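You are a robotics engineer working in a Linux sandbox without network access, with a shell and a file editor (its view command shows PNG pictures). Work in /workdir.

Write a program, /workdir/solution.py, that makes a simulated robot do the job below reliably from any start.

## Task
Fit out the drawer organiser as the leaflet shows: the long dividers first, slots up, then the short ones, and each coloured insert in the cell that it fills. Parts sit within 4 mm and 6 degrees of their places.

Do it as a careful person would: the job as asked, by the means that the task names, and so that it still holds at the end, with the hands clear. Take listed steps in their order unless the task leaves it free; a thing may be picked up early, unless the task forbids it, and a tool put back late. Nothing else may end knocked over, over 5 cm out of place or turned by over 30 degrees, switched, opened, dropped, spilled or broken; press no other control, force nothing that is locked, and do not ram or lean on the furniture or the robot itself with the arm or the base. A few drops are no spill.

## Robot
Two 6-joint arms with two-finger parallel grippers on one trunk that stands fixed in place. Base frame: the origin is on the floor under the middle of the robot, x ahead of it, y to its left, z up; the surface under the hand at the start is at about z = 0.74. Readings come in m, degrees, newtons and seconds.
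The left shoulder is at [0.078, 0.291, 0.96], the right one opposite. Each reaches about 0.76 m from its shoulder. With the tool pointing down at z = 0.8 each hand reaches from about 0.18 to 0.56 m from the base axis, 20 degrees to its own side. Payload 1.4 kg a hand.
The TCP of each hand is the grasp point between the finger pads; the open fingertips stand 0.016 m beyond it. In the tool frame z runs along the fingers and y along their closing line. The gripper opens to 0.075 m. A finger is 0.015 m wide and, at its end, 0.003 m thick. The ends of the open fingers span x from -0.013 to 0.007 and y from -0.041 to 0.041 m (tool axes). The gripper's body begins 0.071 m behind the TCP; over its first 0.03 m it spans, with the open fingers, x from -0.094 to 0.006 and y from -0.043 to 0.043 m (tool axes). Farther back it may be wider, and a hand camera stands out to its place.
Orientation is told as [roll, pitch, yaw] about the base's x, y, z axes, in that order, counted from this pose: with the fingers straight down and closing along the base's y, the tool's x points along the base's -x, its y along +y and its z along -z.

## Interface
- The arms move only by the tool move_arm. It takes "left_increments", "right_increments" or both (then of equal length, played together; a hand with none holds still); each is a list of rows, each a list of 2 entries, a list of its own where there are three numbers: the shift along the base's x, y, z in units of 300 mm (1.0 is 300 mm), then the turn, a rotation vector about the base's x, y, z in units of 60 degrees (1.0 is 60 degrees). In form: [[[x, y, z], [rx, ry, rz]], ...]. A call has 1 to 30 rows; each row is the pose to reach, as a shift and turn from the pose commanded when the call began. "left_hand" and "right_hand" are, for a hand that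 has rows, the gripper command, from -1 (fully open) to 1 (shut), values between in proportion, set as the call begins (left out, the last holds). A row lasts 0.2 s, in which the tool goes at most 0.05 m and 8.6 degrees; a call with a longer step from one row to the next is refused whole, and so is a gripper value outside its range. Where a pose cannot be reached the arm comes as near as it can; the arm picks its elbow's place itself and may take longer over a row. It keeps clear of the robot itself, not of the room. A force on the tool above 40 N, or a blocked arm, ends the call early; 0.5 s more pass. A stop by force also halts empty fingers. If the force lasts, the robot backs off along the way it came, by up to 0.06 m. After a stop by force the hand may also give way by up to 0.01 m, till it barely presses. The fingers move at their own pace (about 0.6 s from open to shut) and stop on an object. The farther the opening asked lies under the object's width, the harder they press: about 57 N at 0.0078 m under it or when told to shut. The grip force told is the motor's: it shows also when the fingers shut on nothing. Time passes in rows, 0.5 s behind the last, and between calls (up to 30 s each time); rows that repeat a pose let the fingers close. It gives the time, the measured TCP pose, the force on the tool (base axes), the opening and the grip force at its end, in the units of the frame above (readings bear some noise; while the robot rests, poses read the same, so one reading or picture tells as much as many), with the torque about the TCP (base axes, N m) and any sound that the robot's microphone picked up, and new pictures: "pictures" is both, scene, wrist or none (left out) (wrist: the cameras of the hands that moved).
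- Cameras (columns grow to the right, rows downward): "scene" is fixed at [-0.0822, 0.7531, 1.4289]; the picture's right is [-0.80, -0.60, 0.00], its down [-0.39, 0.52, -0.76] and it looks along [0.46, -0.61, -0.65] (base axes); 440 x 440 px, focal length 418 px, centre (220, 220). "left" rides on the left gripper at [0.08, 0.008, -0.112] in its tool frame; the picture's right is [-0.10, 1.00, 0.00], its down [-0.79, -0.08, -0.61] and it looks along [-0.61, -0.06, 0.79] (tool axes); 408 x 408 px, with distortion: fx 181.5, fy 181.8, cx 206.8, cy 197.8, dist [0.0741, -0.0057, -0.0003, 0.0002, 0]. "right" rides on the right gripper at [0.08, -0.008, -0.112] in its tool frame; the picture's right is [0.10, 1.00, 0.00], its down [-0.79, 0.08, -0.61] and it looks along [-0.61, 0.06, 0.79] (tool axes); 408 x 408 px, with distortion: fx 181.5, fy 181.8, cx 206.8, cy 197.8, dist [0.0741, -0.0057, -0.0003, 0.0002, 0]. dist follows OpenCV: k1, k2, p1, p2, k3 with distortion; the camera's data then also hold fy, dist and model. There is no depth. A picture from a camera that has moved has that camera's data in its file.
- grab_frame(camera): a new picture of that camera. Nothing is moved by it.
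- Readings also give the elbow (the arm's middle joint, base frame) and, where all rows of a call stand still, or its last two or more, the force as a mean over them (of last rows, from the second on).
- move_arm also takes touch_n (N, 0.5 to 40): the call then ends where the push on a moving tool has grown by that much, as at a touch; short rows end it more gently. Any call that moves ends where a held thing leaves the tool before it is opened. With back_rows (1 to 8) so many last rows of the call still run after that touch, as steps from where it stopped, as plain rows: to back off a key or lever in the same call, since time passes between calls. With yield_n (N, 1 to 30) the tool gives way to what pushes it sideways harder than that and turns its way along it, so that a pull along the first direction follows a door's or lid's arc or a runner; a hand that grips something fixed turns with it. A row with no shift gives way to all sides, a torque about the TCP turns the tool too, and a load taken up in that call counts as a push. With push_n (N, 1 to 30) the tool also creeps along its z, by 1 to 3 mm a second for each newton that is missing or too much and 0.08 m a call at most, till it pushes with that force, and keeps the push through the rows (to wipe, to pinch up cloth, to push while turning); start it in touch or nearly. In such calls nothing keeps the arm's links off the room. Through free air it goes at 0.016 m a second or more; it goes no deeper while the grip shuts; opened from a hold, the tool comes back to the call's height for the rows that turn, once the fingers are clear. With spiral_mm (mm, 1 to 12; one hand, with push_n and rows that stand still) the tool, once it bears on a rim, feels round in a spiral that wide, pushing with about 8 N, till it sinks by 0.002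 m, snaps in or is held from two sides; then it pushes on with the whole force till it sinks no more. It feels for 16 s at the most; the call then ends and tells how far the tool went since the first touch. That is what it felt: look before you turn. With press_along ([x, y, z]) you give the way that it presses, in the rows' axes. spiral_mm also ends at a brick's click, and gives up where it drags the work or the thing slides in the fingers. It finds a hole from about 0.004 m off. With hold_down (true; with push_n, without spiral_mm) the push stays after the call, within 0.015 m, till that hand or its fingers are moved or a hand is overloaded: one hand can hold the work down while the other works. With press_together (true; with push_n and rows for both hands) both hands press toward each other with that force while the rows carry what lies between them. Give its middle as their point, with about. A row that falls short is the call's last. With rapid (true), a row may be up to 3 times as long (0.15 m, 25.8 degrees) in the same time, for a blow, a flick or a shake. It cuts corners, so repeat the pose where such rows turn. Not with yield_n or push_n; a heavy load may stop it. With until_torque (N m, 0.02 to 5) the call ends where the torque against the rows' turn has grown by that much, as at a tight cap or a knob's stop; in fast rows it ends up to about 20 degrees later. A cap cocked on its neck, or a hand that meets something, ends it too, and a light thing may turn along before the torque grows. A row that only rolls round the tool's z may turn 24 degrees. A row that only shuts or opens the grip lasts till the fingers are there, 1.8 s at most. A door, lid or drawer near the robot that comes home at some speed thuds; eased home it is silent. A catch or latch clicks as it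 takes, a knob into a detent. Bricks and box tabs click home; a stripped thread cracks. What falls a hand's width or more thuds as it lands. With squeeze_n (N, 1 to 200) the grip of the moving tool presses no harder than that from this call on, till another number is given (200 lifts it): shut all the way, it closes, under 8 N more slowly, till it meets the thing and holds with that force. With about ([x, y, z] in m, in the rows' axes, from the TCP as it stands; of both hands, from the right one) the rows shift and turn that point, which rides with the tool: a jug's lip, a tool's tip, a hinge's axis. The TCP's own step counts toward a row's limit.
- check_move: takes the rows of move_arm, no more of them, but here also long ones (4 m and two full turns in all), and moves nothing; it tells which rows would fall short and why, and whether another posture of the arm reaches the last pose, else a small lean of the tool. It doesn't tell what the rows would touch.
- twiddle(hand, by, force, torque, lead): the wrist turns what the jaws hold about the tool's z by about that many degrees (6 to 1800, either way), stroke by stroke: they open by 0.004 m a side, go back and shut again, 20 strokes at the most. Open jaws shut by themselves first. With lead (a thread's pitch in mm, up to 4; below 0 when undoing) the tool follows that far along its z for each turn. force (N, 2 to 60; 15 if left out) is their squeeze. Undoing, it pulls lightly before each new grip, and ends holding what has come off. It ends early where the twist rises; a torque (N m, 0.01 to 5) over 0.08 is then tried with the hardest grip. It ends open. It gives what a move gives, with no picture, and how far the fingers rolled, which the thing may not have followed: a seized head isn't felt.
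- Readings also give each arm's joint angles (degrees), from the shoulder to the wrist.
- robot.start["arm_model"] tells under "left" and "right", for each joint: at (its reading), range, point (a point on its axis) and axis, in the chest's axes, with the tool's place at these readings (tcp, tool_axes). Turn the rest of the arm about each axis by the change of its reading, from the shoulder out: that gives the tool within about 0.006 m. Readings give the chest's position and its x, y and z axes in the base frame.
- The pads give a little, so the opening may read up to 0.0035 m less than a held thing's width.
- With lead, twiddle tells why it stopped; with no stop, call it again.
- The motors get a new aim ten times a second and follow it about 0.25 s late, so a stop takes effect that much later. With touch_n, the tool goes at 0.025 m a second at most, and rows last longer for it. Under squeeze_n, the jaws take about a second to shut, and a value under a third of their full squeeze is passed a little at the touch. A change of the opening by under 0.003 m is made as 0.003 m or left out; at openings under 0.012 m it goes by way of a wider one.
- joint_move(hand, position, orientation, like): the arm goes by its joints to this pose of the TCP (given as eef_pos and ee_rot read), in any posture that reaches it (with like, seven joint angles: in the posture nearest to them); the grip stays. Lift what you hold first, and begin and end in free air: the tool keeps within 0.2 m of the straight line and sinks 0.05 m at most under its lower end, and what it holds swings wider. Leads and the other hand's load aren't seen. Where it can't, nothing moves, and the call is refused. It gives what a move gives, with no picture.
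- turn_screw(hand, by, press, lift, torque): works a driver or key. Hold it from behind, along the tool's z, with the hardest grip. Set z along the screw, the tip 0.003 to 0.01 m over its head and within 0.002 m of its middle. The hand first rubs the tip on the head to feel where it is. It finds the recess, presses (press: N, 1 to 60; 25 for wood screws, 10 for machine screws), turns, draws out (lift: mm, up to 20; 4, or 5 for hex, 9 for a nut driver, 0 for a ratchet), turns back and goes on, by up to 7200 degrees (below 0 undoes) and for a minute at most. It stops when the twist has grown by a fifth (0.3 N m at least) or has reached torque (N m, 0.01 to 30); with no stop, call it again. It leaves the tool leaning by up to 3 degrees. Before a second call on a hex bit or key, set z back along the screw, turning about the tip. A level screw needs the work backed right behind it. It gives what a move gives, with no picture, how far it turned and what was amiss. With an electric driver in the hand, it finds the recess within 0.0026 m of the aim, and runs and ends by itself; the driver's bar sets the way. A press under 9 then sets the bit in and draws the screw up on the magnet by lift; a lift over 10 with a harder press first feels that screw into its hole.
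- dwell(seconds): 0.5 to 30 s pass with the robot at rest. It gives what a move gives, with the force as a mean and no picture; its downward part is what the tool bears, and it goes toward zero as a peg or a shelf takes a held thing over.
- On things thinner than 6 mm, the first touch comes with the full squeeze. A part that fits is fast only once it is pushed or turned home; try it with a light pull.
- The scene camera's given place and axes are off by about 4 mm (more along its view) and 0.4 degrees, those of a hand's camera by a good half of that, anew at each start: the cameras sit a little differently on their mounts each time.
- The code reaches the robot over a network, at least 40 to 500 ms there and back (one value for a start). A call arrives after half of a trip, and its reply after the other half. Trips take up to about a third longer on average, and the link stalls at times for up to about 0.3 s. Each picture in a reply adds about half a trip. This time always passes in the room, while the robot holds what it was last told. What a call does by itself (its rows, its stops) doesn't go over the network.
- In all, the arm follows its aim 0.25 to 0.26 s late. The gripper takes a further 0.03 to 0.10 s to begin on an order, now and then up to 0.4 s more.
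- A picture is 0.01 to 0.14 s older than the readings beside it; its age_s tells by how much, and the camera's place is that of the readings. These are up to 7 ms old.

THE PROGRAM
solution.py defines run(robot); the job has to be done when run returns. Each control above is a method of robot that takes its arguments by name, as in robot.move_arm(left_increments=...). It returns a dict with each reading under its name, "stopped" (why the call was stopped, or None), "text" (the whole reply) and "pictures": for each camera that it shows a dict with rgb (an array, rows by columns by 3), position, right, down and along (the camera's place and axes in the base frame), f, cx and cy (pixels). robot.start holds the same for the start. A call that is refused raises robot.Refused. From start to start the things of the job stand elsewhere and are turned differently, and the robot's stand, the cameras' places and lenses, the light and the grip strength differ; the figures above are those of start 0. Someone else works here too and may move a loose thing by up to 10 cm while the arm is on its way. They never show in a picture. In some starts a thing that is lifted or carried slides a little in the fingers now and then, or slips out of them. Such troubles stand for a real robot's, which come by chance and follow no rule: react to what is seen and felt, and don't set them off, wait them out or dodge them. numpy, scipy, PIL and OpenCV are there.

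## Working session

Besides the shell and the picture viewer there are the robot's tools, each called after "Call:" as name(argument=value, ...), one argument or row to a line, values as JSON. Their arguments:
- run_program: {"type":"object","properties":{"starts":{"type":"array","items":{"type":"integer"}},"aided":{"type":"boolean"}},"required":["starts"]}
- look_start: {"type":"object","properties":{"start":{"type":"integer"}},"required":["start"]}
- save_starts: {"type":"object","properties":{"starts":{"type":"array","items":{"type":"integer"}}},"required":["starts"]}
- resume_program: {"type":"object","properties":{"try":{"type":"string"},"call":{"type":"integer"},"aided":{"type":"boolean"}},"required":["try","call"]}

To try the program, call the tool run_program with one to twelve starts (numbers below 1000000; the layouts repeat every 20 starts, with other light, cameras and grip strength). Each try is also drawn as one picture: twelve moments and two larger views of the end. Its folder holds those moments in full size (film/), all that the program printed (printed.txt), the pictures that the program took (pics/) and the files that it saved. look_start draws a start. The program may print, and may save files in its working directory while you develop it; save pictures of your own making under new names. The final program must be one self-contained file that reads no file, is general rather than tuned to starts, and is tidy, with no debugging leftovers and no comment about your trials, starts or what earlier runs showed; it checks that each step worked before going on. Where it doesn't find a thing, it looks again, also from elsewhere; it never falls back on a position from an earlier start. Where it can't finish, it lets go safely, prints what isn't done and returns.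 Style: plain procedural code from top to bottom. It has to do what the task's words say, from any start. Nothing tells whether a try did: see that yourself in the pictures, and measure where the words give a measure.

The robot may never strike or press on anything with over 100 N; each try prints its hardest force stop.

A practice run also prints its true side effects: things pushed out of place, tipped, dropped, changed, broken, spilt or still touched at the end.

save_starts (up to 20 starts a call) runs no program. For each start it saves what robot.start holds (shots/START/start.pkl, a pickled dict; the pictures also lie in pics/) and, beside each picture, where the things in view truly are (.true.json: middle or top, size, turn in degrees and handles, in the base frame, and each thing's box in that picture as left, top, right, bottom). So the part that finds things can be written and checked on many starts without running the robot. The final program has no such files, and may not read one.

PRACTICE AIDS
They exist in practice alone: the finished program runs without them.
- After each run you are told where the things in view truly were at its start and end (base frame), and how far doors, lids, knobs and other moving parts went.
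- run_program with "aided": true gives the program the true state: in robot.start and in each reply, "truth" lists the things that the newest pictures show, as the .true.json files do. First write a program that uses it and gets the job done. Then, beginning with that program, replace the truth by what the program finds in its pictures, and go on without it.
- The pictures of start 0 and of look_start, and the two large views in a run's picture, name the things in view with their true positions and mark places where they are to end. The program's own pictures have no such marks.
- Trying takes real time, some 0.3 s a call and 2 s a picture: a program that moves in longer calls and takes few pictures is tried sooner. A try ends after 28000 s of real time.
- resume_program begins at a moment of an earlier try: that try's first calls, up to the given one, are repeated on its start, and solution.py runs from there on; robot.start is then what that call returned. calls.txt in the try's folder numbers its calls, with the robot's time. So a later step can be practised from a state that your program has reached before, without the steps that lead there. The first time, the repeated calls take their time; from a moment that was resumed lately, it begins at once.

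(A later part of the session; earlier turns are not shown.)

View /workdir/v/a.png

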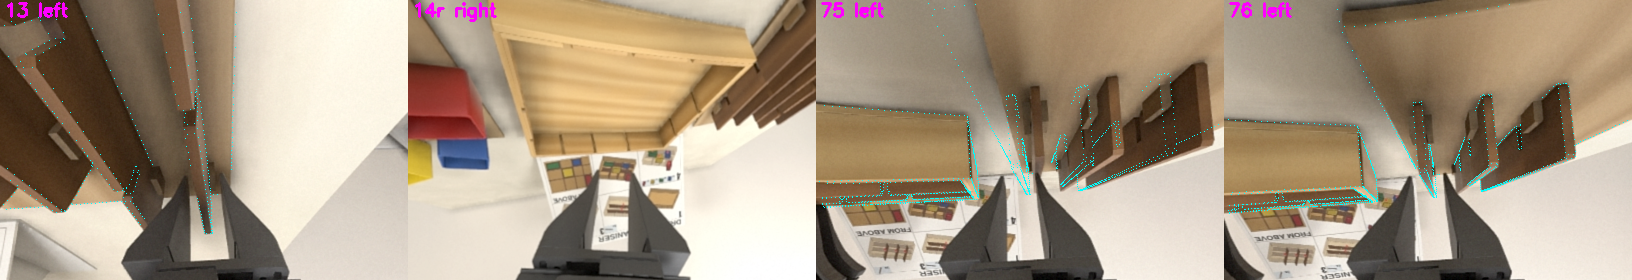

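```bash
cd /workdir && wc -l src/*.py && cat src/a_base.py src/b_shapes.py src/c_state.py
```

```text
  209 src/a_base.py
  143 src/b_shapes.py
  140 src/c_state.py
  218 src/d_vision.py
  124 src/e_body.py
  156 src/f_motion.py
  220 src/g_find.py
  132 src/gg_hunt.py
  243 src/h_plan.py
  380 src/i_work.py
 1965 total
"""Fit out the drawer organiser: long dividers, short dividers, then the coloured inserts.

The hand cameras see everything. Edge models of the parts are matched to each picture, and one
Kalman filter keeps the poses of the parts, the grips and the errors of both arms up to date.
Lengths are in metres, angles in degrees, poses are 4 x 4 matrices in the base frame.
"""
from types import SimpleNamespace

import cv2
import numpy as np
from scipy.ndimage import gaussian_filter1d, maximum_filter1d
from scipy.optimize import linear_sum_assignment
from scipy.spatial.transform import Rotation

HANDS = ("left", "right")
OTHER = {"left": "right", "right": "left"}
SIDE = {"left": 1, "right": -1}
TABLE = 0.74


class Trouble(Exception):
    """A step did not work."""


# ---------------------------------------------------------------- poses

def shift(x=0.0, y=0.0, z=0.0):
    x, y, z = np.broadcast_arrays(x, y, z)
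    pose = np.tile(np.eye(4), x.shape + (1, 1))
    pose[..., 0, 3], pose[..., 1, 3], pose[..., 2, 3] = x, y, z
    return pose


def turn(axis, degrees):
    angle = np.radians(degrees)
    i, j = {"x": (1, 2), "y": (2, 0), "z": (0, 1)}[axis]
    pose = np.tile(np.eye(4), np.shape(angle) + (1, 1))
    pose[..., i, i] = pose[..., j, j] = np.cos(angle)
    pose[..., j, i] = np.sin(angle)
    pose[..., i, j] = -np.sin(angle)
    return pose


def invert(pose):
    back = np.array(pose)
    back[..., :3, :3] = np.swapaxes(pose[..., :3, :3], -1, -2)
    back[..., :3, 3:] = -back[..., :3, :3] @ pose[..., :3, 3:]
    return back


def from_twist(twist):
    """The pose for a shift and a rotation vector (radians)."""
    twist = np.asarray(twist, float)
    pose = shift(twist[..., 0], twist[..., 1], twist[..., 2])
    matrices = Rotation.from_rotvec(twist[..., 3:].reshape(-1, 3)).as_matrix()
    pose[..., :3, :3] = matrices.reshape(twist.shape[:-1] + (3, 3))
    return pose


def to_twist(pose):
    vectors = Rotation.from_matrix(pose[..., :3, :3].reshape(-1, 3, 3)).as_rotvec()
    return np.concatenate([pose[..., :3, 3], vectors.reshape(pose.shape[:-2] + (3,))], -1)


def carry(pose, points):
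    return np.asarray(points) @ np.swapaxes(pose[..., :3, :3], -1, -2) + pose[..., None, :3, 3]


def heading(pose):
    return np.degrees(np.arctan2(pose[..., 1, 0], pose[..., 0, 0]))


def lean(pose):
    return np.degrees(np.arccos(np.clip(pose[..., 2, 2], -1, 1)))


def length(vectors):
    return np.linalg.norm(vectors, axis=-1)


def spread(mm, degrees):
    """Standard deviations of a twist."""
    return np.r_[np.broadcast_to(mm, 3) / 1000, np.radians(np.broadcast_to(degrees, 3))]


# ---------------------------------------------------------------- the arms

DOWN = turn("y", 180)
LOWEST = np.array([-148, -88, 28, -88, 2, -118])
HIGHEST = np.array([173, 118, 175, 88, 178, 118])
HOME = np.array([0, 2, 105, 62, 90, 0])
UPPER_ARM, FOREARM, FOREARM_ANGLE = 0.264, 0.25224, 13.761
LINK_MASSES = ((1, 1.47), (2, 0.98), (3, 0.47), (4, 0.4), (5, 0.7))
DEAD_BAND = np.array([0.13, 0.65, 0.42, 0.45, 0.35, 0.24])
BACKLASH = np.array([0.16, 0.03, 0.03, 0.04, 0.07, 0.06])
LEADS = np.outer((-1, 1), DEAD_BAND + BACKLASH)
STILL = 0.08

# What is unknown about an arm: zero of each joint, shift and tilt of its foot, seat of its camera,
# sag of four joints for each N m, and what is left over in each joint at the present posture.
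ZERO, FOOT, SEAT, SAG, REST = slice(0, 6), slice(6, 11), slice(11, 17), slice(17, 21), slice(21, 27)
ARM_GUESS = np.r_[np.zeros(10), -1.0, np.zeros(6), 0.02, 0.04, 0.55, 0.5, np.zeros(6)]
ARM_SPREAD = np.r_[1.5, 1.2, 1.2, 2.0, 2.5, 2.5, [0.0025] * 3, 0.5, 0.5,
                   spread([1.5, 1.5, 3], 0.3), 0.05, 0.08, 0.15, 0.25, [0.07] * 6]


def shoulder(hand):
    return np.array([0.06, 0.3 * SIDE[hand], 0.96])


def links(hand, q):
    """The frames at the six joints and at the TCP."""
    side = SIDE[hand]
    frames = [shift(*shoulder(hand)) @ turn("z", -side * q[..., 0])]
    frames.append(frames[-1] @ shift(0.02) @ turn("y", q[..., 1]))
    frames.append(frames[-1] @ shift(z=UPPER_ARM) @ turn("y", q[..., 2] - 90))
    frames.append(frames[-1] @ shift(0.245, 0, 0.06) @ turn("y", q[..., 3] - 90))
    frames.append(frames[-1] @ shift(z=-0.074) @ turn("x", side * (q[..., 4] - 90)))
    frames.append(frames[-1] @ turn("z", side * q[..., 5]))
    frames.append(frames[-1] @ shift(-0.044, 0, -0.1663) @ DOWN)
    return frames


def tool_pose(hand, q):
    return links(hand, q)[-1]


def joints_for(hand, pose):
    """Joint angles for tool poses; NaN where they are too far away."""
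    side = SIDE[hand]
    wrist = pose[..., :3, 3] - 0.044 * pose[..., :3, 0] - 0.1663 * pose[..., :3, 2] - shoulder(hand)
    bearing = np.degrees(np.arctan2(wrist[..., 1], wrist[..., 0]))
    local = turn("z", -bearing) @ pose
    pitch = np.arctan2(-local[..., 0, 2], -local[..., 2, 2])
    out = length(wrist[..., :2]) - 0.02 + 0.074 * np.sin(pitch)
    up = wrist[..., 2] + 0.074 * np.cos(pitch)
    span = np.hypot(out, up)
    with np.errstate(invalid="ignore"):
        inner = np.arccos((UPPER_ARM ** 2 + span ** 2 - FOREARM ** 2) / (2 * UPPER_ARM * span))
        elbow = np.arccos((UPPER_ARM ** 2 + FOREARM ** 2 - span ** 2) / (2 * UPPER_ARM * FOREARM))
    q2 = 90 - np.degrees(np.arctan2(up, out) + inner)
    q3 = 180 + FOREARM_ANGLE - np.degrees(elbow)
    left_over = turn("y", -np.degrees(pitch)) @ local @ DOWN
    q5 = np.degrees(np.arctan2(-left_over[..., 1, 2], left_over[..., 2, 2]))
    q6 = np.degrees(np.arctan2(-left_over[..., 0, 1], left_over[..., 0, 0]))
    return np.stack([-side * bearing, q2, q3, np.degrees(pitch) - q2 - q3 + 180, 90 + side * q5, side * q6], -1)


def room_in_joints(q):
    """How many degrees the joint nearest to its end has left."""
    return np.nan_to_num(np.minimum(q - LOWEST, HIGHEST - q).min(-1), nan=-90.0)


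def gravity_torques(hand, q):
    """The weight's torque on the second to fifth joint."""
    frames = links(hand, q)
    at = [frame[..., :3, 3] for frame in frames]
    centres = {j: (at[j] + at[j + 1]) / 2 for j in (1, 2, 3)}
    centres[4], centres[5] = at[4], at[5] - 0.07 * frames[5][..., :3, 2]
    torques = []
    for j in range(1, 5):
        axis = frames[j][..., :3, 1] if j < 4 else SIDE[hand] * frames[j][..., :3, 0]
        moment = sum(mass * (centres[k] - at[j]) for k, mass in LINK_MASSES if k >= j)
        torques.append((np.cross(moment, [0, 0, -9.81]) * axis).sum(-1))
    return np.stack(torques, -1)


def joint_errors(hand, q, errors):
    total = errors[..., ZERO] + errors[..., REST] + 0 * q
    total[..., 1:5] += errors[..., SAG] * gravity_torques(hand, q)
    return total


def foot_error(hand, errors):
    foot = np.moveaxis(errors[..., FOOT], -1, 0)
    at = shift(*shoulder(hand))
    return at @ shift(*foot[:3]) @ turn("x", foot[3]) @ turn("y", foot[4]) @ invert(at)


def true_pose(hand, q, errors):
    """Where the tool truly is when the motors stand at q."""
    return foot_error(hand, errors) @ tool_pose(hand, q + joint_errors(hand, q, errors))


def motors_for(hand, pose, errors):
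    """Where the motors have to stand for the tool to be truly at this pose."""
    q = joints_for(hand, invert(foot_error(hand, errors)) @ pose)
    return q - joint_errors(hand, q, errors)


def reading_pose(reply, hand):
    pose = shift(*reply[hand + "_eef_pos"])
    pose[:3, :3] = Rotation.from_euler("xyz", reply[hand + "_ee_rot"], degrees=True).as_matrix()
    return pose @ DOWN


def joints_of(reply, hand):
    """The pose is read more finely than the joints; near a straight elbow the joints' own readings are better."""
    told, q = np.delete(reply[hand + "_joint angles"], 2), joints_for(hand, reading_pose(reply, hand))
    return q if np.abs(q - told).max() < 0.25 else told


def picture_pose(picture):
    pose = shift(*picture["position"])
    u, _, v = np.linalg.svd(np.array([picture["right"], picture["down"], picture["along"]]).T)
    pose[:3, :3] = u @ v
    return pose


# ---------------------------------------------------------------- the parts (sizes in mm)

CASE = dict(outer=(165, 120), inner=(155, 110), top=58, floor=8, feet=1.7, groove=3.35, mouth=5.3, lead=5, depth=4)
SHORT_PLACES = (-100, -29, 56)
LONG_PLACES = (-56, 19)
DIVIDER = dict(long=158, short=113, height=25, thickness=3, slot=3.35, mouth=5.3, lead=5, bottom=0, corner=2)
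RACK = dict(half=(165, 120), top=9, clip_in=28, clip_length=10, clip_gap=4, clip_width=6, clip_top=25)
RACK_ROWS = (("long", 96), ("long", 48), ("short", 0), ("short", -48), ("short", -96))
INSERT = dict(height=34, wall=2.6, round=4, foot=3)
INSERTS = {"red": ((24.5, 42.5), (-129, 66)), "blue": ((31, 24), (-64.5, -84.5)),
           "yellow": ((38, 33), (13.5, -18.5)), "green": ((46.5, 24), (107, -84.5))}
CORNERS = np.array([(-1, -1), (1, -1), (1, 1), (-1, 1)])


def make_shape(edges, boxes, hull, colour):
    """Weighted points along the edges, the boxes that hide them, and fewer boxes to keep clear of.

    A rounded edge is given by the axis of its rounding and by the bulge from there to its crest.
    """
    bulges = np.array([edge[3] if len(edge) > 3 else (0, 0, 0) for edge in edges]) / 1000
    ends = np.array([edge[:2] for edge in edges], float) / 1000
    along = ends[:, 1] - ends[:, 0]
    counts = np.maximum(1, np.round(length(along) / 0.004)).astype(int)
    index = np.repeat(np.arange(len(edges)), counts)
    part = np.concatenate([(np.arange(n) + 0.5) / n for n in counts])
    boxes, hull = (np.sort(np.array(pairs, float), 1) / 1000 for pairs in (boxes, hull))
    bounds = np.array([boxes[:, 0].min(0), boxes[:, 1].max(0)])
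    ticks = [np.linspace(low + 0.003, high - 0.003, 1 + round((high - low) / 0.025)) for low, high in bounds.T]
    return SimpleNamespace(points=ends[index, 0] + part[:, None] * along[index], edge=index, colour=colour,
                           tangents=(along / length(along)[:, None])[index], boxes=boxes, hull=hull, bounds=bounds,
                           weights=np.array([edge[2] for edge in edges])[index], bulges=bulges[index],
                           skin=np.stack(np.meshgrid(*ticks), -1).reshape(-1, 3))


def outline(half, z, weight, trim=0):
    """The four sides of a level rectangle."""
    edges = []
    for a, b in zip(CORNERS, np.roll(CORNERS, -1, 0)):
        cut = trim * (b - a) / 2
        edges.append(((*(a * half + cut), z), (*(b * half - cut), z), weight))
    return edges


def uprights(half, low, high, weight):
    return [((*corner, low), (*corner, high), weight) for corner in CORNERS * half]


def case_shape():
    c = SimpleNamespace(**CASE)
    edges = (outline(c.outer, c.top, 1) + outline(c.outer, c.feet, 0.5) + uprights(c.outer, c.feet, c.top, 1)
             + uprights(c.inner, c.floor, c.top, 0.3))
    boxes = [((-c.outer[0], -c.outer[1], c.feet), (*c.outer, c.floor))]
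    hull = list(boxes)
    for axis, grooves in ((0, SHORT_PLACES), (1, LONG_PLACES)):
        face, back, neck = c.inner[1 - axis], c.outer[1 - axis], c.top - c.lead
        for side in (-1, 1):
            def at(along, across, z):
                return (along, side * across, z) if axis == 0 else (side * across, along, z)
            boxes.append((at(-c.outer[axis], face + c.depth, c.feet), at(c.outer[axis], back, c.top)))
            hull.append((at(-c.outer[axis], face, c.feet), at(c.outer[axis], back, c.top)))
            stops = (-c.inner[axis], *grooves, c.inner[axis])
            for a, b in zip(stops, stops[1:]):
                narrow = (a + c.groove * (a in grooves), b - c.groove * (b in grooves))
                wide = (a + c.mouth * (a in grooves), b - c.mouth * (b in grooves))
                boxes.append((at(narrow[0], face, c.feet), at(narrow[1], back, neck)))
                boxes.append((at(wide[0], face, c.feet), at(wide[1], back, c.top)))
                edges.append((at(wide[0], face, c.top), at(wide[1], face, c.top), 0.7))
                edges.append((at(narrow[0], face, c.floor), at(narrow[1], face, c.floor), 0.2))
            for middle in grooves:
                for lip in (-1, 1):
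                    flank, mouth = middle + lip * c.groove, middle + lip * c.mouth
                    edges.append((at(flank, face, c.floor), at(flank, face, neck), 0.8))
                    edges.append((at(flank, face + c.depth, c.floor), at(flank, face + c.depth, neck), 0.3))
                    edges.append((at(mouth, face, c.top), at(mouth, face + c.depth, c.top), 0.3))
    return make_shape(edges, boxes, hull, "wood")


def divider_shape(kind):
    d = SimpleNamespace(**DIVIDER)
    half, top = DIVIDER[kind], d.height
    slots, up = (SHORT_PLACES, 1) if kind == "long" else (LONG_PLACES, -1)
    path = [(half - d.corner, top), (half, top - d.corner), (half, d.corner - top), (half - d.corner, -top)]
    path += [(-x, z) for x, z in path[::-1]]
    for middle in slots:
        flank = [(d.mouth, top), (d.slot, top - d.lead), (d.slot, d.bottom)]
        path += [(middle - x, z) for x, z in flank] + [(middle + x, z) for x, z in flank[::-1]]
    edges = []
    for (xa, za), (xb, zb) in zip(path, path[1:] + path[:1]):
        weight = 1 if np.hypot(xb - xa, zb - za) > 10 else 0.3
        edges += [((xa, y, up * za), (xb, y, up * zb), weight) for y in (-d.thickness, d.thickness)]
        edges.append(((xa, -d.thickness, up * za), (xa, d.thickness, up * za), 0.3))
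    boxes = [((-half, -d.thickness, up * (d.corner - top)), (half, d.thickness, up * d.bottom)),
             ((d.corner - half, -d.thickness, -up * top), (half - d.corner, d.thickness, up * d.bottom))]
    stops = (-half, *slots, half)
    for a, b in zip(stops, stops[1:]):
        for in_slot, at_end, z in ((d.slot, 0, top - d.lead), (d.mouth, d.corner, top)):
            boxes.append(((a + (in_slot if a in slots else at_end), -d.thickness, 0),
                          (b - (in_slot if b in slots else at_end), d.thickness, up * z)))
    return make_shape(edges, boxes, [((-half, -d.thickness, -top), (half, d.thickness, top))], "wood")


def rack_shape():
    r = SimpleNamespace(**RACK)
    edges = outline(r.half, r.top, 1) + outline(r.half, 0, 0.5) + uprights(r.half, 0, r.top, 0.5)
    boxes = [((-r.half[0], -r.half[1], 0), (*r.half, r.top))]
    for kind, y in RACK_ROWS:
        for end, side in CORNERS:
            x = end * (DIVIDER[kind] - r.clip_in)
            boxes.append(((x - r.clip_length, y + side * r.clip_gap, r.top),
                          (x + r.clip_length, y + side * (r.clip_gap + r.clip_width), r.clip_top)))
    return make_shape(edges, boxes, boxes[:1], "wood")


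def insert_shape(colour):
    i = SimpleNamespace(**INSERT)
    outer = np.array(INSERTS[colour][0])
    inner, square, waist = outer - i.wall, outer - 0.3 * i.round, i.foot - i.height
    edges = outline(outer, i.height, 1, i.round) + outline(inner, i.height, 1, i.round - 1)
    edges += [(*edge, i.foot * np.array([*way, -1]) / np.sqrt(2))
              for edge, way in zip(outline(outer - i.foot, waist, 1, 1), ((0, -1), (1, 0), (0, 1), (-1, 0)))]
    edges += [(*edge, i.round * np.array([*way, 0]) / np.sqrt(2))
              for edge, way in zip(uprights(outer - i.round, waist, i.height, 0.7), CORNERS)]
    boxes = [((*(0.6 * i.foot - outer), -i.height), (*(outer - 0.6 * i.foot), waist))]
    for side in (-1, 1):
        boxes.append(((side * inner[0], -square[1], waist), (side * square[0], square[1], i.height)))
        boxes.append(((-square[0], side * inner[1], waist), (square[0], side * square[1], i.height)))
    return make_shape(edges, boxes, boxes, colour)


def corners(part):
    """The four lower corners of a part, then the four upper ones."""
    return np.array([(*corner, z) for z in part.shape.bounds[:, 2] for corner in CORNERS * part.shape.bounds[1, :2]])


def seat_pose(kind, place=None):
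    """The pose of a part in the case."""
    if kind == "long":
        return shift(0, place / 1000, (CASE["floor"] + DIVIDER["height"]) / 1000)
    if kind == "short":
        return shift(place / 1000, 0, (CASE["floor"] + DIVIDER["height"]) / 1000) @ turn("z", 90)
    return shift(*np.array([*INSERTS[kind][1], CASE["floor"] + INSERT["height"]]) / 1000)


# ---------------------------------------------------------------- what is known

TABLE_TOP = ((0.1, -1.0, 0.5), (1.2, 1.0, TABLE))
SLAB = ((-0.2, -0.46, 0.79), (0.164, 0.46, 0.91))
LEAFLET = ((0, -0.26, 0), (0.2, 0.26, 0.33))
MAST = ((-0.07, -0.04, 0.8), (0.02, 0.04, 1.6))
TRUNK = [(np.eye(4), np.array([box])) for box in (SLAB, MAST)]


def new_world(robot):
    w = SimpleNamespace(robot=robot, things=[], arms={}, tables={}, dragged=np.zeros(3), surveyed=False,
                        mean=np.tile(ARM_GUESS, 2), cov=np.diag(np.tile(ARM_SPREAD, 2) ** 2), random=np.random.default_rng(0),
                        furniture=[(np.eye(4), np.array([TABLE_TOP]))] + TRUNK)
    for i, hand in enumerate(HANDS):
        pose = reading_pose(robot.start, hand)
        q = joints_for(hand, pose)
        w.arms[hand] = SimpleNamespace(
            q=q, slack=np.zeros(6), aim=q.copy(), leads=LEADS.copy(), visited=[], shunned=np.zeros((0, 6)),
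            opening=robot.start[hand + "_opening"], lens=robot.start["pictures"][hand],
            mount=invert(pose) @ picture_pose(robot.start["pictures"][hand]),
            slot=slice(i * len(ARM_GUESS), (i + 1) * len(ARM_GUESS)))
    w.case, w.rack = add_thing(w, "case", case_shape()), add_thing(w, "rack", rack_shape())
    w.dividers = [add_thing(w, kind, divider_shape(kind)) for kind, _ in RACK_ROWS]
    w.inserts = [add_thing(w, colour, insert_shape(colour)) for colour in INSERTS]
    w.kinds = {kind: [part for part in w.things if part.name == kind] for kind in ("long", "short", *INSERTS)}
    w.seats = [SimpleNamespace(kind=kind, stage=kind, tries=0, goals=[seat_pose(kind, place)])
               for kind, places in (("long", LONG_PLACES), ("short", SHORT_PLACES)) for place in places]
    w.seats += [SimpleNamespace(kind=colour, stage="inserts", tries=0, goals=seat_pose(colour) @ turn("z", [0, 180]))
                for colour in INSERTS]
    for divider, (_, y) in zip(w.dividers, RACK_ROWS):
        pose = shift(0, y / 1000, (RACK["top"] + DIVIDER["height"]) / 1000)
        put(w, divider, pose, doubt_about(spread([1, 0.5, 0.1], [1, 0.05, 0.2])), w.rack)
    return w


def add_thing(w, name, shape):
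    """A thing's pose counts from its parent: the base (None), a hand or another thing."""
    thing = SimpleNamespace(name=name, shape=shape, pose=None, parent=None, last=None, origin=None, votes=0,
                            slot=slice(len(w.mean), len(w.mean) + 6))
    w.mean = np.r_[w.mean, np.zeros(6)]
    w.cov = np.pad(w.cov, (0, 6))
    w.things.append(thing)
    return thing


def doubt_about(deviations, frame=np.eye(4)):
    """The covariance of a thing's twist, for deviations along and about the axes of a frame on it."""
    slopes = to_twist(frame @ from_twist(1e-5 * np.eye(6)) @ invert(frame)).T / 1e-5
    return slopes @ np.diag(deviations ** 2) @ slopes.T


def put(w, thing, pose, doubt, parent=None):
    """Forget what was known of a thing's pose."""
    thing.pose, thing.parent = pose, parent
    w.mean[thing.slot] = 0
    w.cov[thing.slot] = w.cov[:, thing.slot] = 0
    w.cov[thing.slot, thing.slot] = doubt


def forget(w, thing):
    """The thing is lost; it will be sought around its last place."""
    if is_found(thing):
        thing.last = pose_of(w, thing)
    put(w, thing, None, 0)


def loosen(w, thing, doubt):
    w.cov[thing.slot, thing.slot] += doubt


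def pose_of(w, what, state=None):
    """The best guess for a thing or for a hand's tool, or the poses for a stack of states."""
    state = w.mean if state is None else state
    if what is None:
        return np.eye(4)
    if isinstance(what, str):
        arm = w.arms[what]
        return true_pose(what, arm.q + arm.slack, state[..., arm.slot])
    return pose_of(w, what.parent, state) @ what.pose @ from_twist(state[..., what.slot])


def camera_pose(w, hand, state=None):
    state = w.mean if state is None else state
    arm = w.arms[hand]
    return pose_of(w, hand, state) @ arm.mount @ from_twist(state[..., arm.slot][..., SEAT])


def is_held(thing):
    return isinstance(thing.parent, str)


def is_found(thing):
    return thing.pose is not None and (thing.parent is None or is_held(thing) or is_found(thing.parent))


def within(w, thing, frame):
    return invert(pose_of(w, frame)) @ pose_of(w, thing)


def hand_down(w, thing, parent, doubt):
    """The thing stays where it is, but from now on it goes with another parent."""
    put(w, thing, within(w, thing, parent), doubt, parent)


def children(w, parent):
    return [thing for thing in w.things if thing.parent is parent or is_held(thing) and thing.parent == parent]


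def note_joints(w, hand, q):
    """The arm has moved: the part of its error that no model explains is drawn anew."""
    arm = w.arms[hand]
    keep = 0.45 * np.exp(-np.abs(q - arm.q).max() / 30)
    arm.q, arm.slack = q, -BACKLASH * np.tanh((arm.aim - q) / 0.15)
    rest = np.arange(len(w.mean))[arm.slot][REST]
    w.mean[rest] *= keep
    w.cov[rest] *= keep
    w.cov[:, rest] *= keep
    w.cov[rest, rest] += (1 - keep ** 2) * ARM_SPREAD[REST] ** 2


def sight(w, hand, thing):
    """The thing's pose from a camera, and how that pose turns on each number of the state."""
    states = w.mean + np.vstack([np.zeros(len(w.mean)), 1e-5 * np.eye(len(w.mean))])
    poses = invert(camera_pose(w, hand, states)) @ pose_of(w, thing, states)
    return poses[0], to_twist(invert(poses[0]) @ poses[1:]).T / 1e-5


def learn(w, view, thing, match):
    """One iterated Kalman update with a thing's pose as a camera saw it."""
    before = w.mean.copy()
    for _ in range(3):
        pose, slopes = sight(w, view.hand, thing)
        step = to_twist(invert(pose) @ match.pose) + slopes @ (w.mean - before)
        gain = w.cov @ slopes.T @ np.linalg.inv(np.eye(6) + match.information @ slopes @ w.cov @ slopes.T)
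        w.mean = before + gain @ (match.information @ step + match.pull)
    w.cov -= gain @ match.information @ slopes @ w.cov
    w.cov = (w.cov + w.cov.T) / 2
    view.camera = camera_pose(w, view.hand)
```

```bash
cd /workdir && cat src/d_vision.py
```

```text
# ---------------------------------------------------------------- pictures

FINGER = np.array([(0.008, -0.001, 0.018), (0.008, 0.004, 0.018), (-0.014, 0.004, 0.018), (-0.014, -0.001, 0.018),
                   (0.007, 0.028, -0.066), (0.007, -0.001, -0.066), (-0.06, -0.001, -0.066), (-0.06, 0.028, -0.066)])
PALM = np.array([(x, y, z) for x in (0.008, -0.094) for y in (-0.055, 0.055) for z in (-0.064, -0.105)])


def ramp(value, low, high):
    return np.clip((value - low) / (high - low), 0, 1)


def project(lens, points):
    """Pixels for points in the camera's frame."""
    flat = points[..., :2] / np.maximum(points[..., 2:], 1e-3)
    k1, k2, p1, p2 = lens["dist"][:4]
    x, y = flat[..., 0], flat[..., 1]
    r2 = np.minimum(x * x + y * y, 6)
    gain = 1 + k1 * r2 + k2 * r2 * r2
    return np.stack([(x * gain + 2 * p1 * x * y + p2 * (r2 + 2 * x * x)) * lens["f"] + lens["cx"] - 0.5,
                     (y * gain + 2 * p2 * x * y + p1 * (r2 + 2 * y * y)) * lens["fy"] + lens["cy"] - 0.5], -1)


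def pick_pixels(image, pixels, mode=cv2.INTER_LINEAR):
    """The image at a two-dimensional array of pixels; zero outside."""
    pixels = np.clip(pixels, -50, 1000).astype(np.float32)
    return cv2.remap(image, pixels[..., 0], pixels[..., 1], mode)


def free_pixels(w, hand, opening):
    """One where the camera is not looking at its own gripper."""
    arm = w.arms[hand]
    free = np.ones(arm.lens["rgb"].shape[:2], np.float32)
    finger = FINGER + [0, opening / 2, 0]
    for part in (finger, finger * [1, -1, 1], PALM):
        pixels = project(arm.lens, carry(invert(arm.mount), part))
        cv2.fillConvexPoly(free, cv2.convexHull(np.round(pixels).astype(np.int32)), 0)
    free[int(0.72 * len(free)):] = 0
    free[0] = free[:, 0] = free[:, -1] = 0
    return cv2.erode(free, np.ones((5, 5)))


def make_view(w, hand, picture):
    """Balance a picture on the grey of the gripper and sort its pixels by colour."""
    rgb = picture["rgb"].astype(np.float32)
    grey = rgb[350:400, 180:240].mean((0, 1))
    rgb *= grey.mean() / grey
    soft = np.log(cv2.GaussianBlur(rgb, (0, 0), 0.8) + 8)
    warm, deep = soft[..., 0] - soft[..., 1], soft[..., 1] - soft[..., 2]
    colours = {"red": ramp(warm - 0.5 * deep, 0.35, 0.6), "green": ramp(-warm + 0.5 * deep, 0.25, 0.45) * ramp(-warm, 0.05, 0.2),
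               "blue": ramp(-deep, 0.15, 0.35), "yellow": ramp(deep - 2 * warm, 0.3, 0.55) * ramp(-warm, 0.1, -0.02)}
    plastic = np.maximum.reduce(list(colours.values()))
    colours["wood"] = ramp(warm + deep, 0.16, 0.3) * ramp(warm, 0.02, 0.08) * (1 - plastic)
    return SimpleNamespace(hand=hand, lens=picture, rgb=cv2.GaussianBlur(rgb, (0, 0), 0.5), colours=colours,
                           free=free_pixels(w, hand, w.arms[hand].opening), camera=camera_pose(w, hand),
                           other_arm=standing_balls(w, OTHER[hand]))


def first_hit(origin, rays, shape):
    """How far each ray goes till it meets the shape (all in the shape's frame)."""
    def entries(boxes, directions):
        steps = (boxes[None] - origin) / np.where(directions == 0, 1e-9, directions)[:, None, None]
        near, far = steps.min(2).max(2), steps.max(2).min(2)
        return np.where((near < far) & (far > 0), near, np.inf).min(1)
    distance = entries(shape.bounds[None], rays)
    close = np.isfinite(distance)
    distance[close] = entries(shape.boxes, rays[close])
    return distance


def nearest_hit(solids, rays):
    """How far each ray from the camera goes till it meets one of these posed shapes."""
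    return np.min([first_hit(invert(at)[:3, 3], rays @ at[:3, :3], shape) for at, shape in solids], 0)


def hidden(points, centres, radii):
    """Which points lie behind a ball, all in the camera's frame."""
    distance = length(points)[..., None]
    ahead = points / distance @ np.swapaxes(centres, -1, -2)
    return ((length(centres)[..., None, :] ** 2 - ahead ** 2 < radii ** 2) & (ahead > 0) & (ahead - radii < distance)).any(-1)


def visible_edges(w, view, group, pose):
    """The edge points of a group of things that the camera can see, with the group's first at this pose."""
    back = invert(pose_of(w, group[0]))
    frames = [back @ pose_of(w, thing) for thing in group]
    points = np.vstack([carry(frame, thing.shape.points) for frame, thing in zip(frames, group)])
    tangents = np.vstack([thing.shape.tangents @ frame[:3, :3].T for frame, thing in zip(frames, group)])
    weights = np.concatenate([thing.shape.weights for thing in group])
    edge = np.concatenate([thing.shape.edge + 200 * i for i, thing in enumerate(group)])
    bulges = np.vstack([thing.shape.bulges @ frame[:3, :3].T for frame, thing in zip(frames, group)])
    across = np.cross(points - invert(pose)[:3, 3], tangents)
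    across *= (length(bulges) * np.sign((across * bulges).sum(1)) / (length(across) + 1e-12))[:, None]
    points += np.where(((across * bulges).sum(1) > 0.68 * length(bulges) ** 2)[:, None], across, bulges)
    seen = carry(pose, points)
    pixels = project(view.lens, seen)
    keep = np.flatnonzero((seen[:, 2] > 0.03) & (pick_pixels(view.free, pixels[None])[0] > 0.99))
    distance = length(seen)
    rays = seen / distance[:, None]

    own = [(pose @ frame, thing.shape) for frame, thing in zip(frames, group)]
    others = [(invert(view.camera) @ pose_of(w, thing), thing.shape) for thing in w.things
              if is_found(thing) and not any(thing is member for member in group)]

    keep = keep[nearest_hit(own + others, rays[keep]) > distance[keep] - 0.0015]
    keep = keep[~hidden(seen[keep], carry(invert(view.camera), view.other_arm[0]), view.other_arm[1])]

    along = project(view.lens, carry(pose, points[keep] + 1e-4 * tangents[keep])) - pixels[keep]
    normals = along[:, ::-1] * [1, -1] / (length(along)[:, None] + 1e-12)
    sideways = np.cross(rays[keep], tangents[keep] @ pose[:3, :3].T)
    sideways *= (np.sign(((project(view.lens, seen[keep] + 1e-4 * sideways) - pixels[keep]) * normals).sum(1))
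                 / (length(sideways) + 1e-12))[:, None]
    beside = np.stack([nearest_hit(own, rays[keep] + side * 0.008 * sideways) for side in (-1, 1)], 1)
    faint = (beside.max(1) < distance[keep] + 0.012) & (group[0].name in INSERTS)
    return SimpleNamespace(points=points[keep], normals=normals, edge=edge[keep], solid=np.isfinite(beside),
                           weights=weights[keep] * np.minimum(1, length(along) * 20) * np.where(faint, 0.25, 1),
                           colour=np.array([thing.shape.colour for thing in group])[edge[keep] // 200])


def edge_slopes(view, edges, pose):
    """Where the edge points lie in the picture, and how far a twist of the thing moves them across their edges."""
    pixels = project(view.lens, carry(pose @ from_twist(np.vstack([np.zeros(6), 1e-5 * np.eye(6)])), edges.points))
    return pixels[0], ((pixels[1:] - pixels[0]) * edges.normals).sum(-1).T / 1e-5


def edge_profiles(view, edges, pixels, reach):
    """Across each edge point, in half pixels: the contrast, and how well an edge there would suit the model."""
    offsets = np.arange(-2 * reach - 4, 2 * reach + 5) / 2
    line = pixels[:, None] + offsets[None, :, None] * edges.normals[:, None]
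    along = (edges.normals[:, ::-1] * [1, -1])[:, None]
    rgb = sum(pick_pixels(view.rgb, line + step * along, cv2.INTER_CUBIC) for step in (-1, 0, 1)) / 3
    contrast = length(rgb[:, 2:] - rgb[:, :-2])
    light = rgb[:, 2:-2].mean(2) + 40
    contrast, peak = contrast[:, 1:-1], (contrast[:, 1:-1] >= contrast[:, :-2]) & (contrast[:, 1:-1] > contrast[:, 2:])
    own = np.zeros(line.shape[:2], np.float32)
    for colour in set(edges.colour):
        own[edges.colour == colour] = pick_pixels(view.colours[colour], line[edges.colour == colour])
    sides = np.stack([own[:, :-6], own[:, 6:]], -1)
    solid = edges.solid[:, None]
    inside = (sides * solid).sum(-1) / np.maximum(solid.sum(-1), 1) + ~solid.any(-1)
    outside = ((1 - sides) * ~solid).sum(-1) / np.maximum((~solid).sum(-1), 1)
    strength = (contrast / light) ** 2
    suit = (peak * strength / (strength + 0.07 ** 2) * (pick_pixels(view.free, line[:, 2:-2]) > 0.99))[:, 1:-1]
    return contrast, suit * np.minimum(1, 0.1 + 1.3 * inside), 1 + outside


def search_twist(w, slopes, scores, reach, centre, cov, prior):
    """The twist that lays most edge points on edges, by drawing ever closer around the best draws."""
    rows = np.arange(len(slopes))
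    for _ in range(7):
        draws = centre + w.random.standard_normal((900, 6)) @ np.linalg.cholesky(cov + 1e-14 * np.eye(6)).T
        offsets = 2 * draws @ slopes.T
        blur = max(1.0, 0.3 * np.median(offsets.std(0)))
        soft = gaussian_filter1d(maximum_filter1d(scores, 2 * int(blur) + 1, axis=1), blur, axis=1)
        index = np.clip(np.round(offsets).astype(int) + 2 * reach + 1, 0, scores.shape[1] - 1)
        total = soft[rows, index].sum(1) - prior(draws)
        best = draws[np.argsort(-total)[:60]]
        centre, cov = best.mean(0), 1.3 * np.cov(best.T) + 0.03 * cov
    return centre


def expect(w, hand, thing):
    """The pose in which a camera should see a thing, and its covariance."""
    pose, slopes = sight(w, hand, thing)
    return pose, slopes @ w.cov @ slopes.T + doubt_about(spread(0.02, 0.005))


def match_edges(w, view, group, start, cov):
    """Lay a group's edges on the picture, near this pose from the camera; None if too little is in view."""
    certainty = np.linalg.inv(cov)
    pose = start

    for scale in (1.3, 0.5):
        edges = visible_edges(w, view, group, pose)
        if edges.weights.sum() < 8:
            return None
        pixels, slopes = edge_slopes(view, edges, pose)
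        doubt = scale * np.percentile(np.sqrt(((slopes @ cov) * slopes).sum(1)), 80)
        if doubt < 0.6:
            break
        reach = int(min(3 * doubt + 3, 45))
        _, suit, bonus = edge_profiles(view, edges, pixels, reach)
        chosen = w.random.permutation(len(pixels))[:500]
        weights = edges.weights[chosen] * min(60, edges.weights.sum()) / edges.weights[chosen].sum()
        gone = to_twist(invert(start) @ pose)
        pose = pose @ from_twist(search_twist(
            w, slopes[chosen], (suit * bonus)[chosen] * weights[:, None], reach, np.zeros(6), scale ** 2 * cov,
            lambda draws: 0.5 * (((draws + gone) @ certainty) * (draws + gone)).sum(1)))

    for width in (1.5, 1.0, 0.8):
        if width >= 1:
            edges = visible_edges(w, view, group, pose)
        if edges.weights.sum() < 8:
            return None
        pixels, slopes = edge_slopes(view, edges, pose)
        contrast, suit, bonus = edge_profiles(view, edges, pixels, 3)
        offsets = (np.arange(suit.shape[1]) - suit.shape[1] // 2) / 2
        rows, best = np.arange(len(suit)), (suit * bonus * np.exp(-0.5 * (offsets / width) ** 2)).argmax(1)
        before, top, after = (contrast[rows, best + k] for k in range(3))
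        found = offsets[best] + np.clip(0.25 * (before - after) / np.minimum(before - 2 * top + after, -1e-6), -0.25, 0.25)
        trust = edges.weights * suit[rows, best]
        on_edge = np.bincount(edges.edge, trust)[edges.edge]
        variance = 0.25 ** 2 + 0.5 * on_edge * (0.15 ** 2 + (0.00012 * length(slopes[:, :3])) ** 2)
        gone, step = to_twist(invert(start) @ pose), np.zeros(6)
        for _ in range(4):
            weights = trust / variance / (1 + ((found - slopes @ step) / (0.5 * width)) ** 2) ** 2
            information = slopes.T @ (slopes * weights[:, None])
            step = np.linalg.solve(information + certainty, slopes.T @ (weights * found) - certainty @ gone)
        pose = pose @ from_twist(step)

    misses = found - slopes @ step
    gone = gone + step
    score = (trust * np.exp(-0.5 * (misses / 0.6) ** 2)).sum()
    return SimpleNamespace(pose=pose, information=information, pull=slopes.T @ (weights * misses), score=score,
                           quality=score / edges.weights.sum(), merit=score - 0.25 * edges.weights.sum(),
                           surprise=gone @ certainty @ gone,
                           edges=edges, misses=misses, trust=trust)
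```

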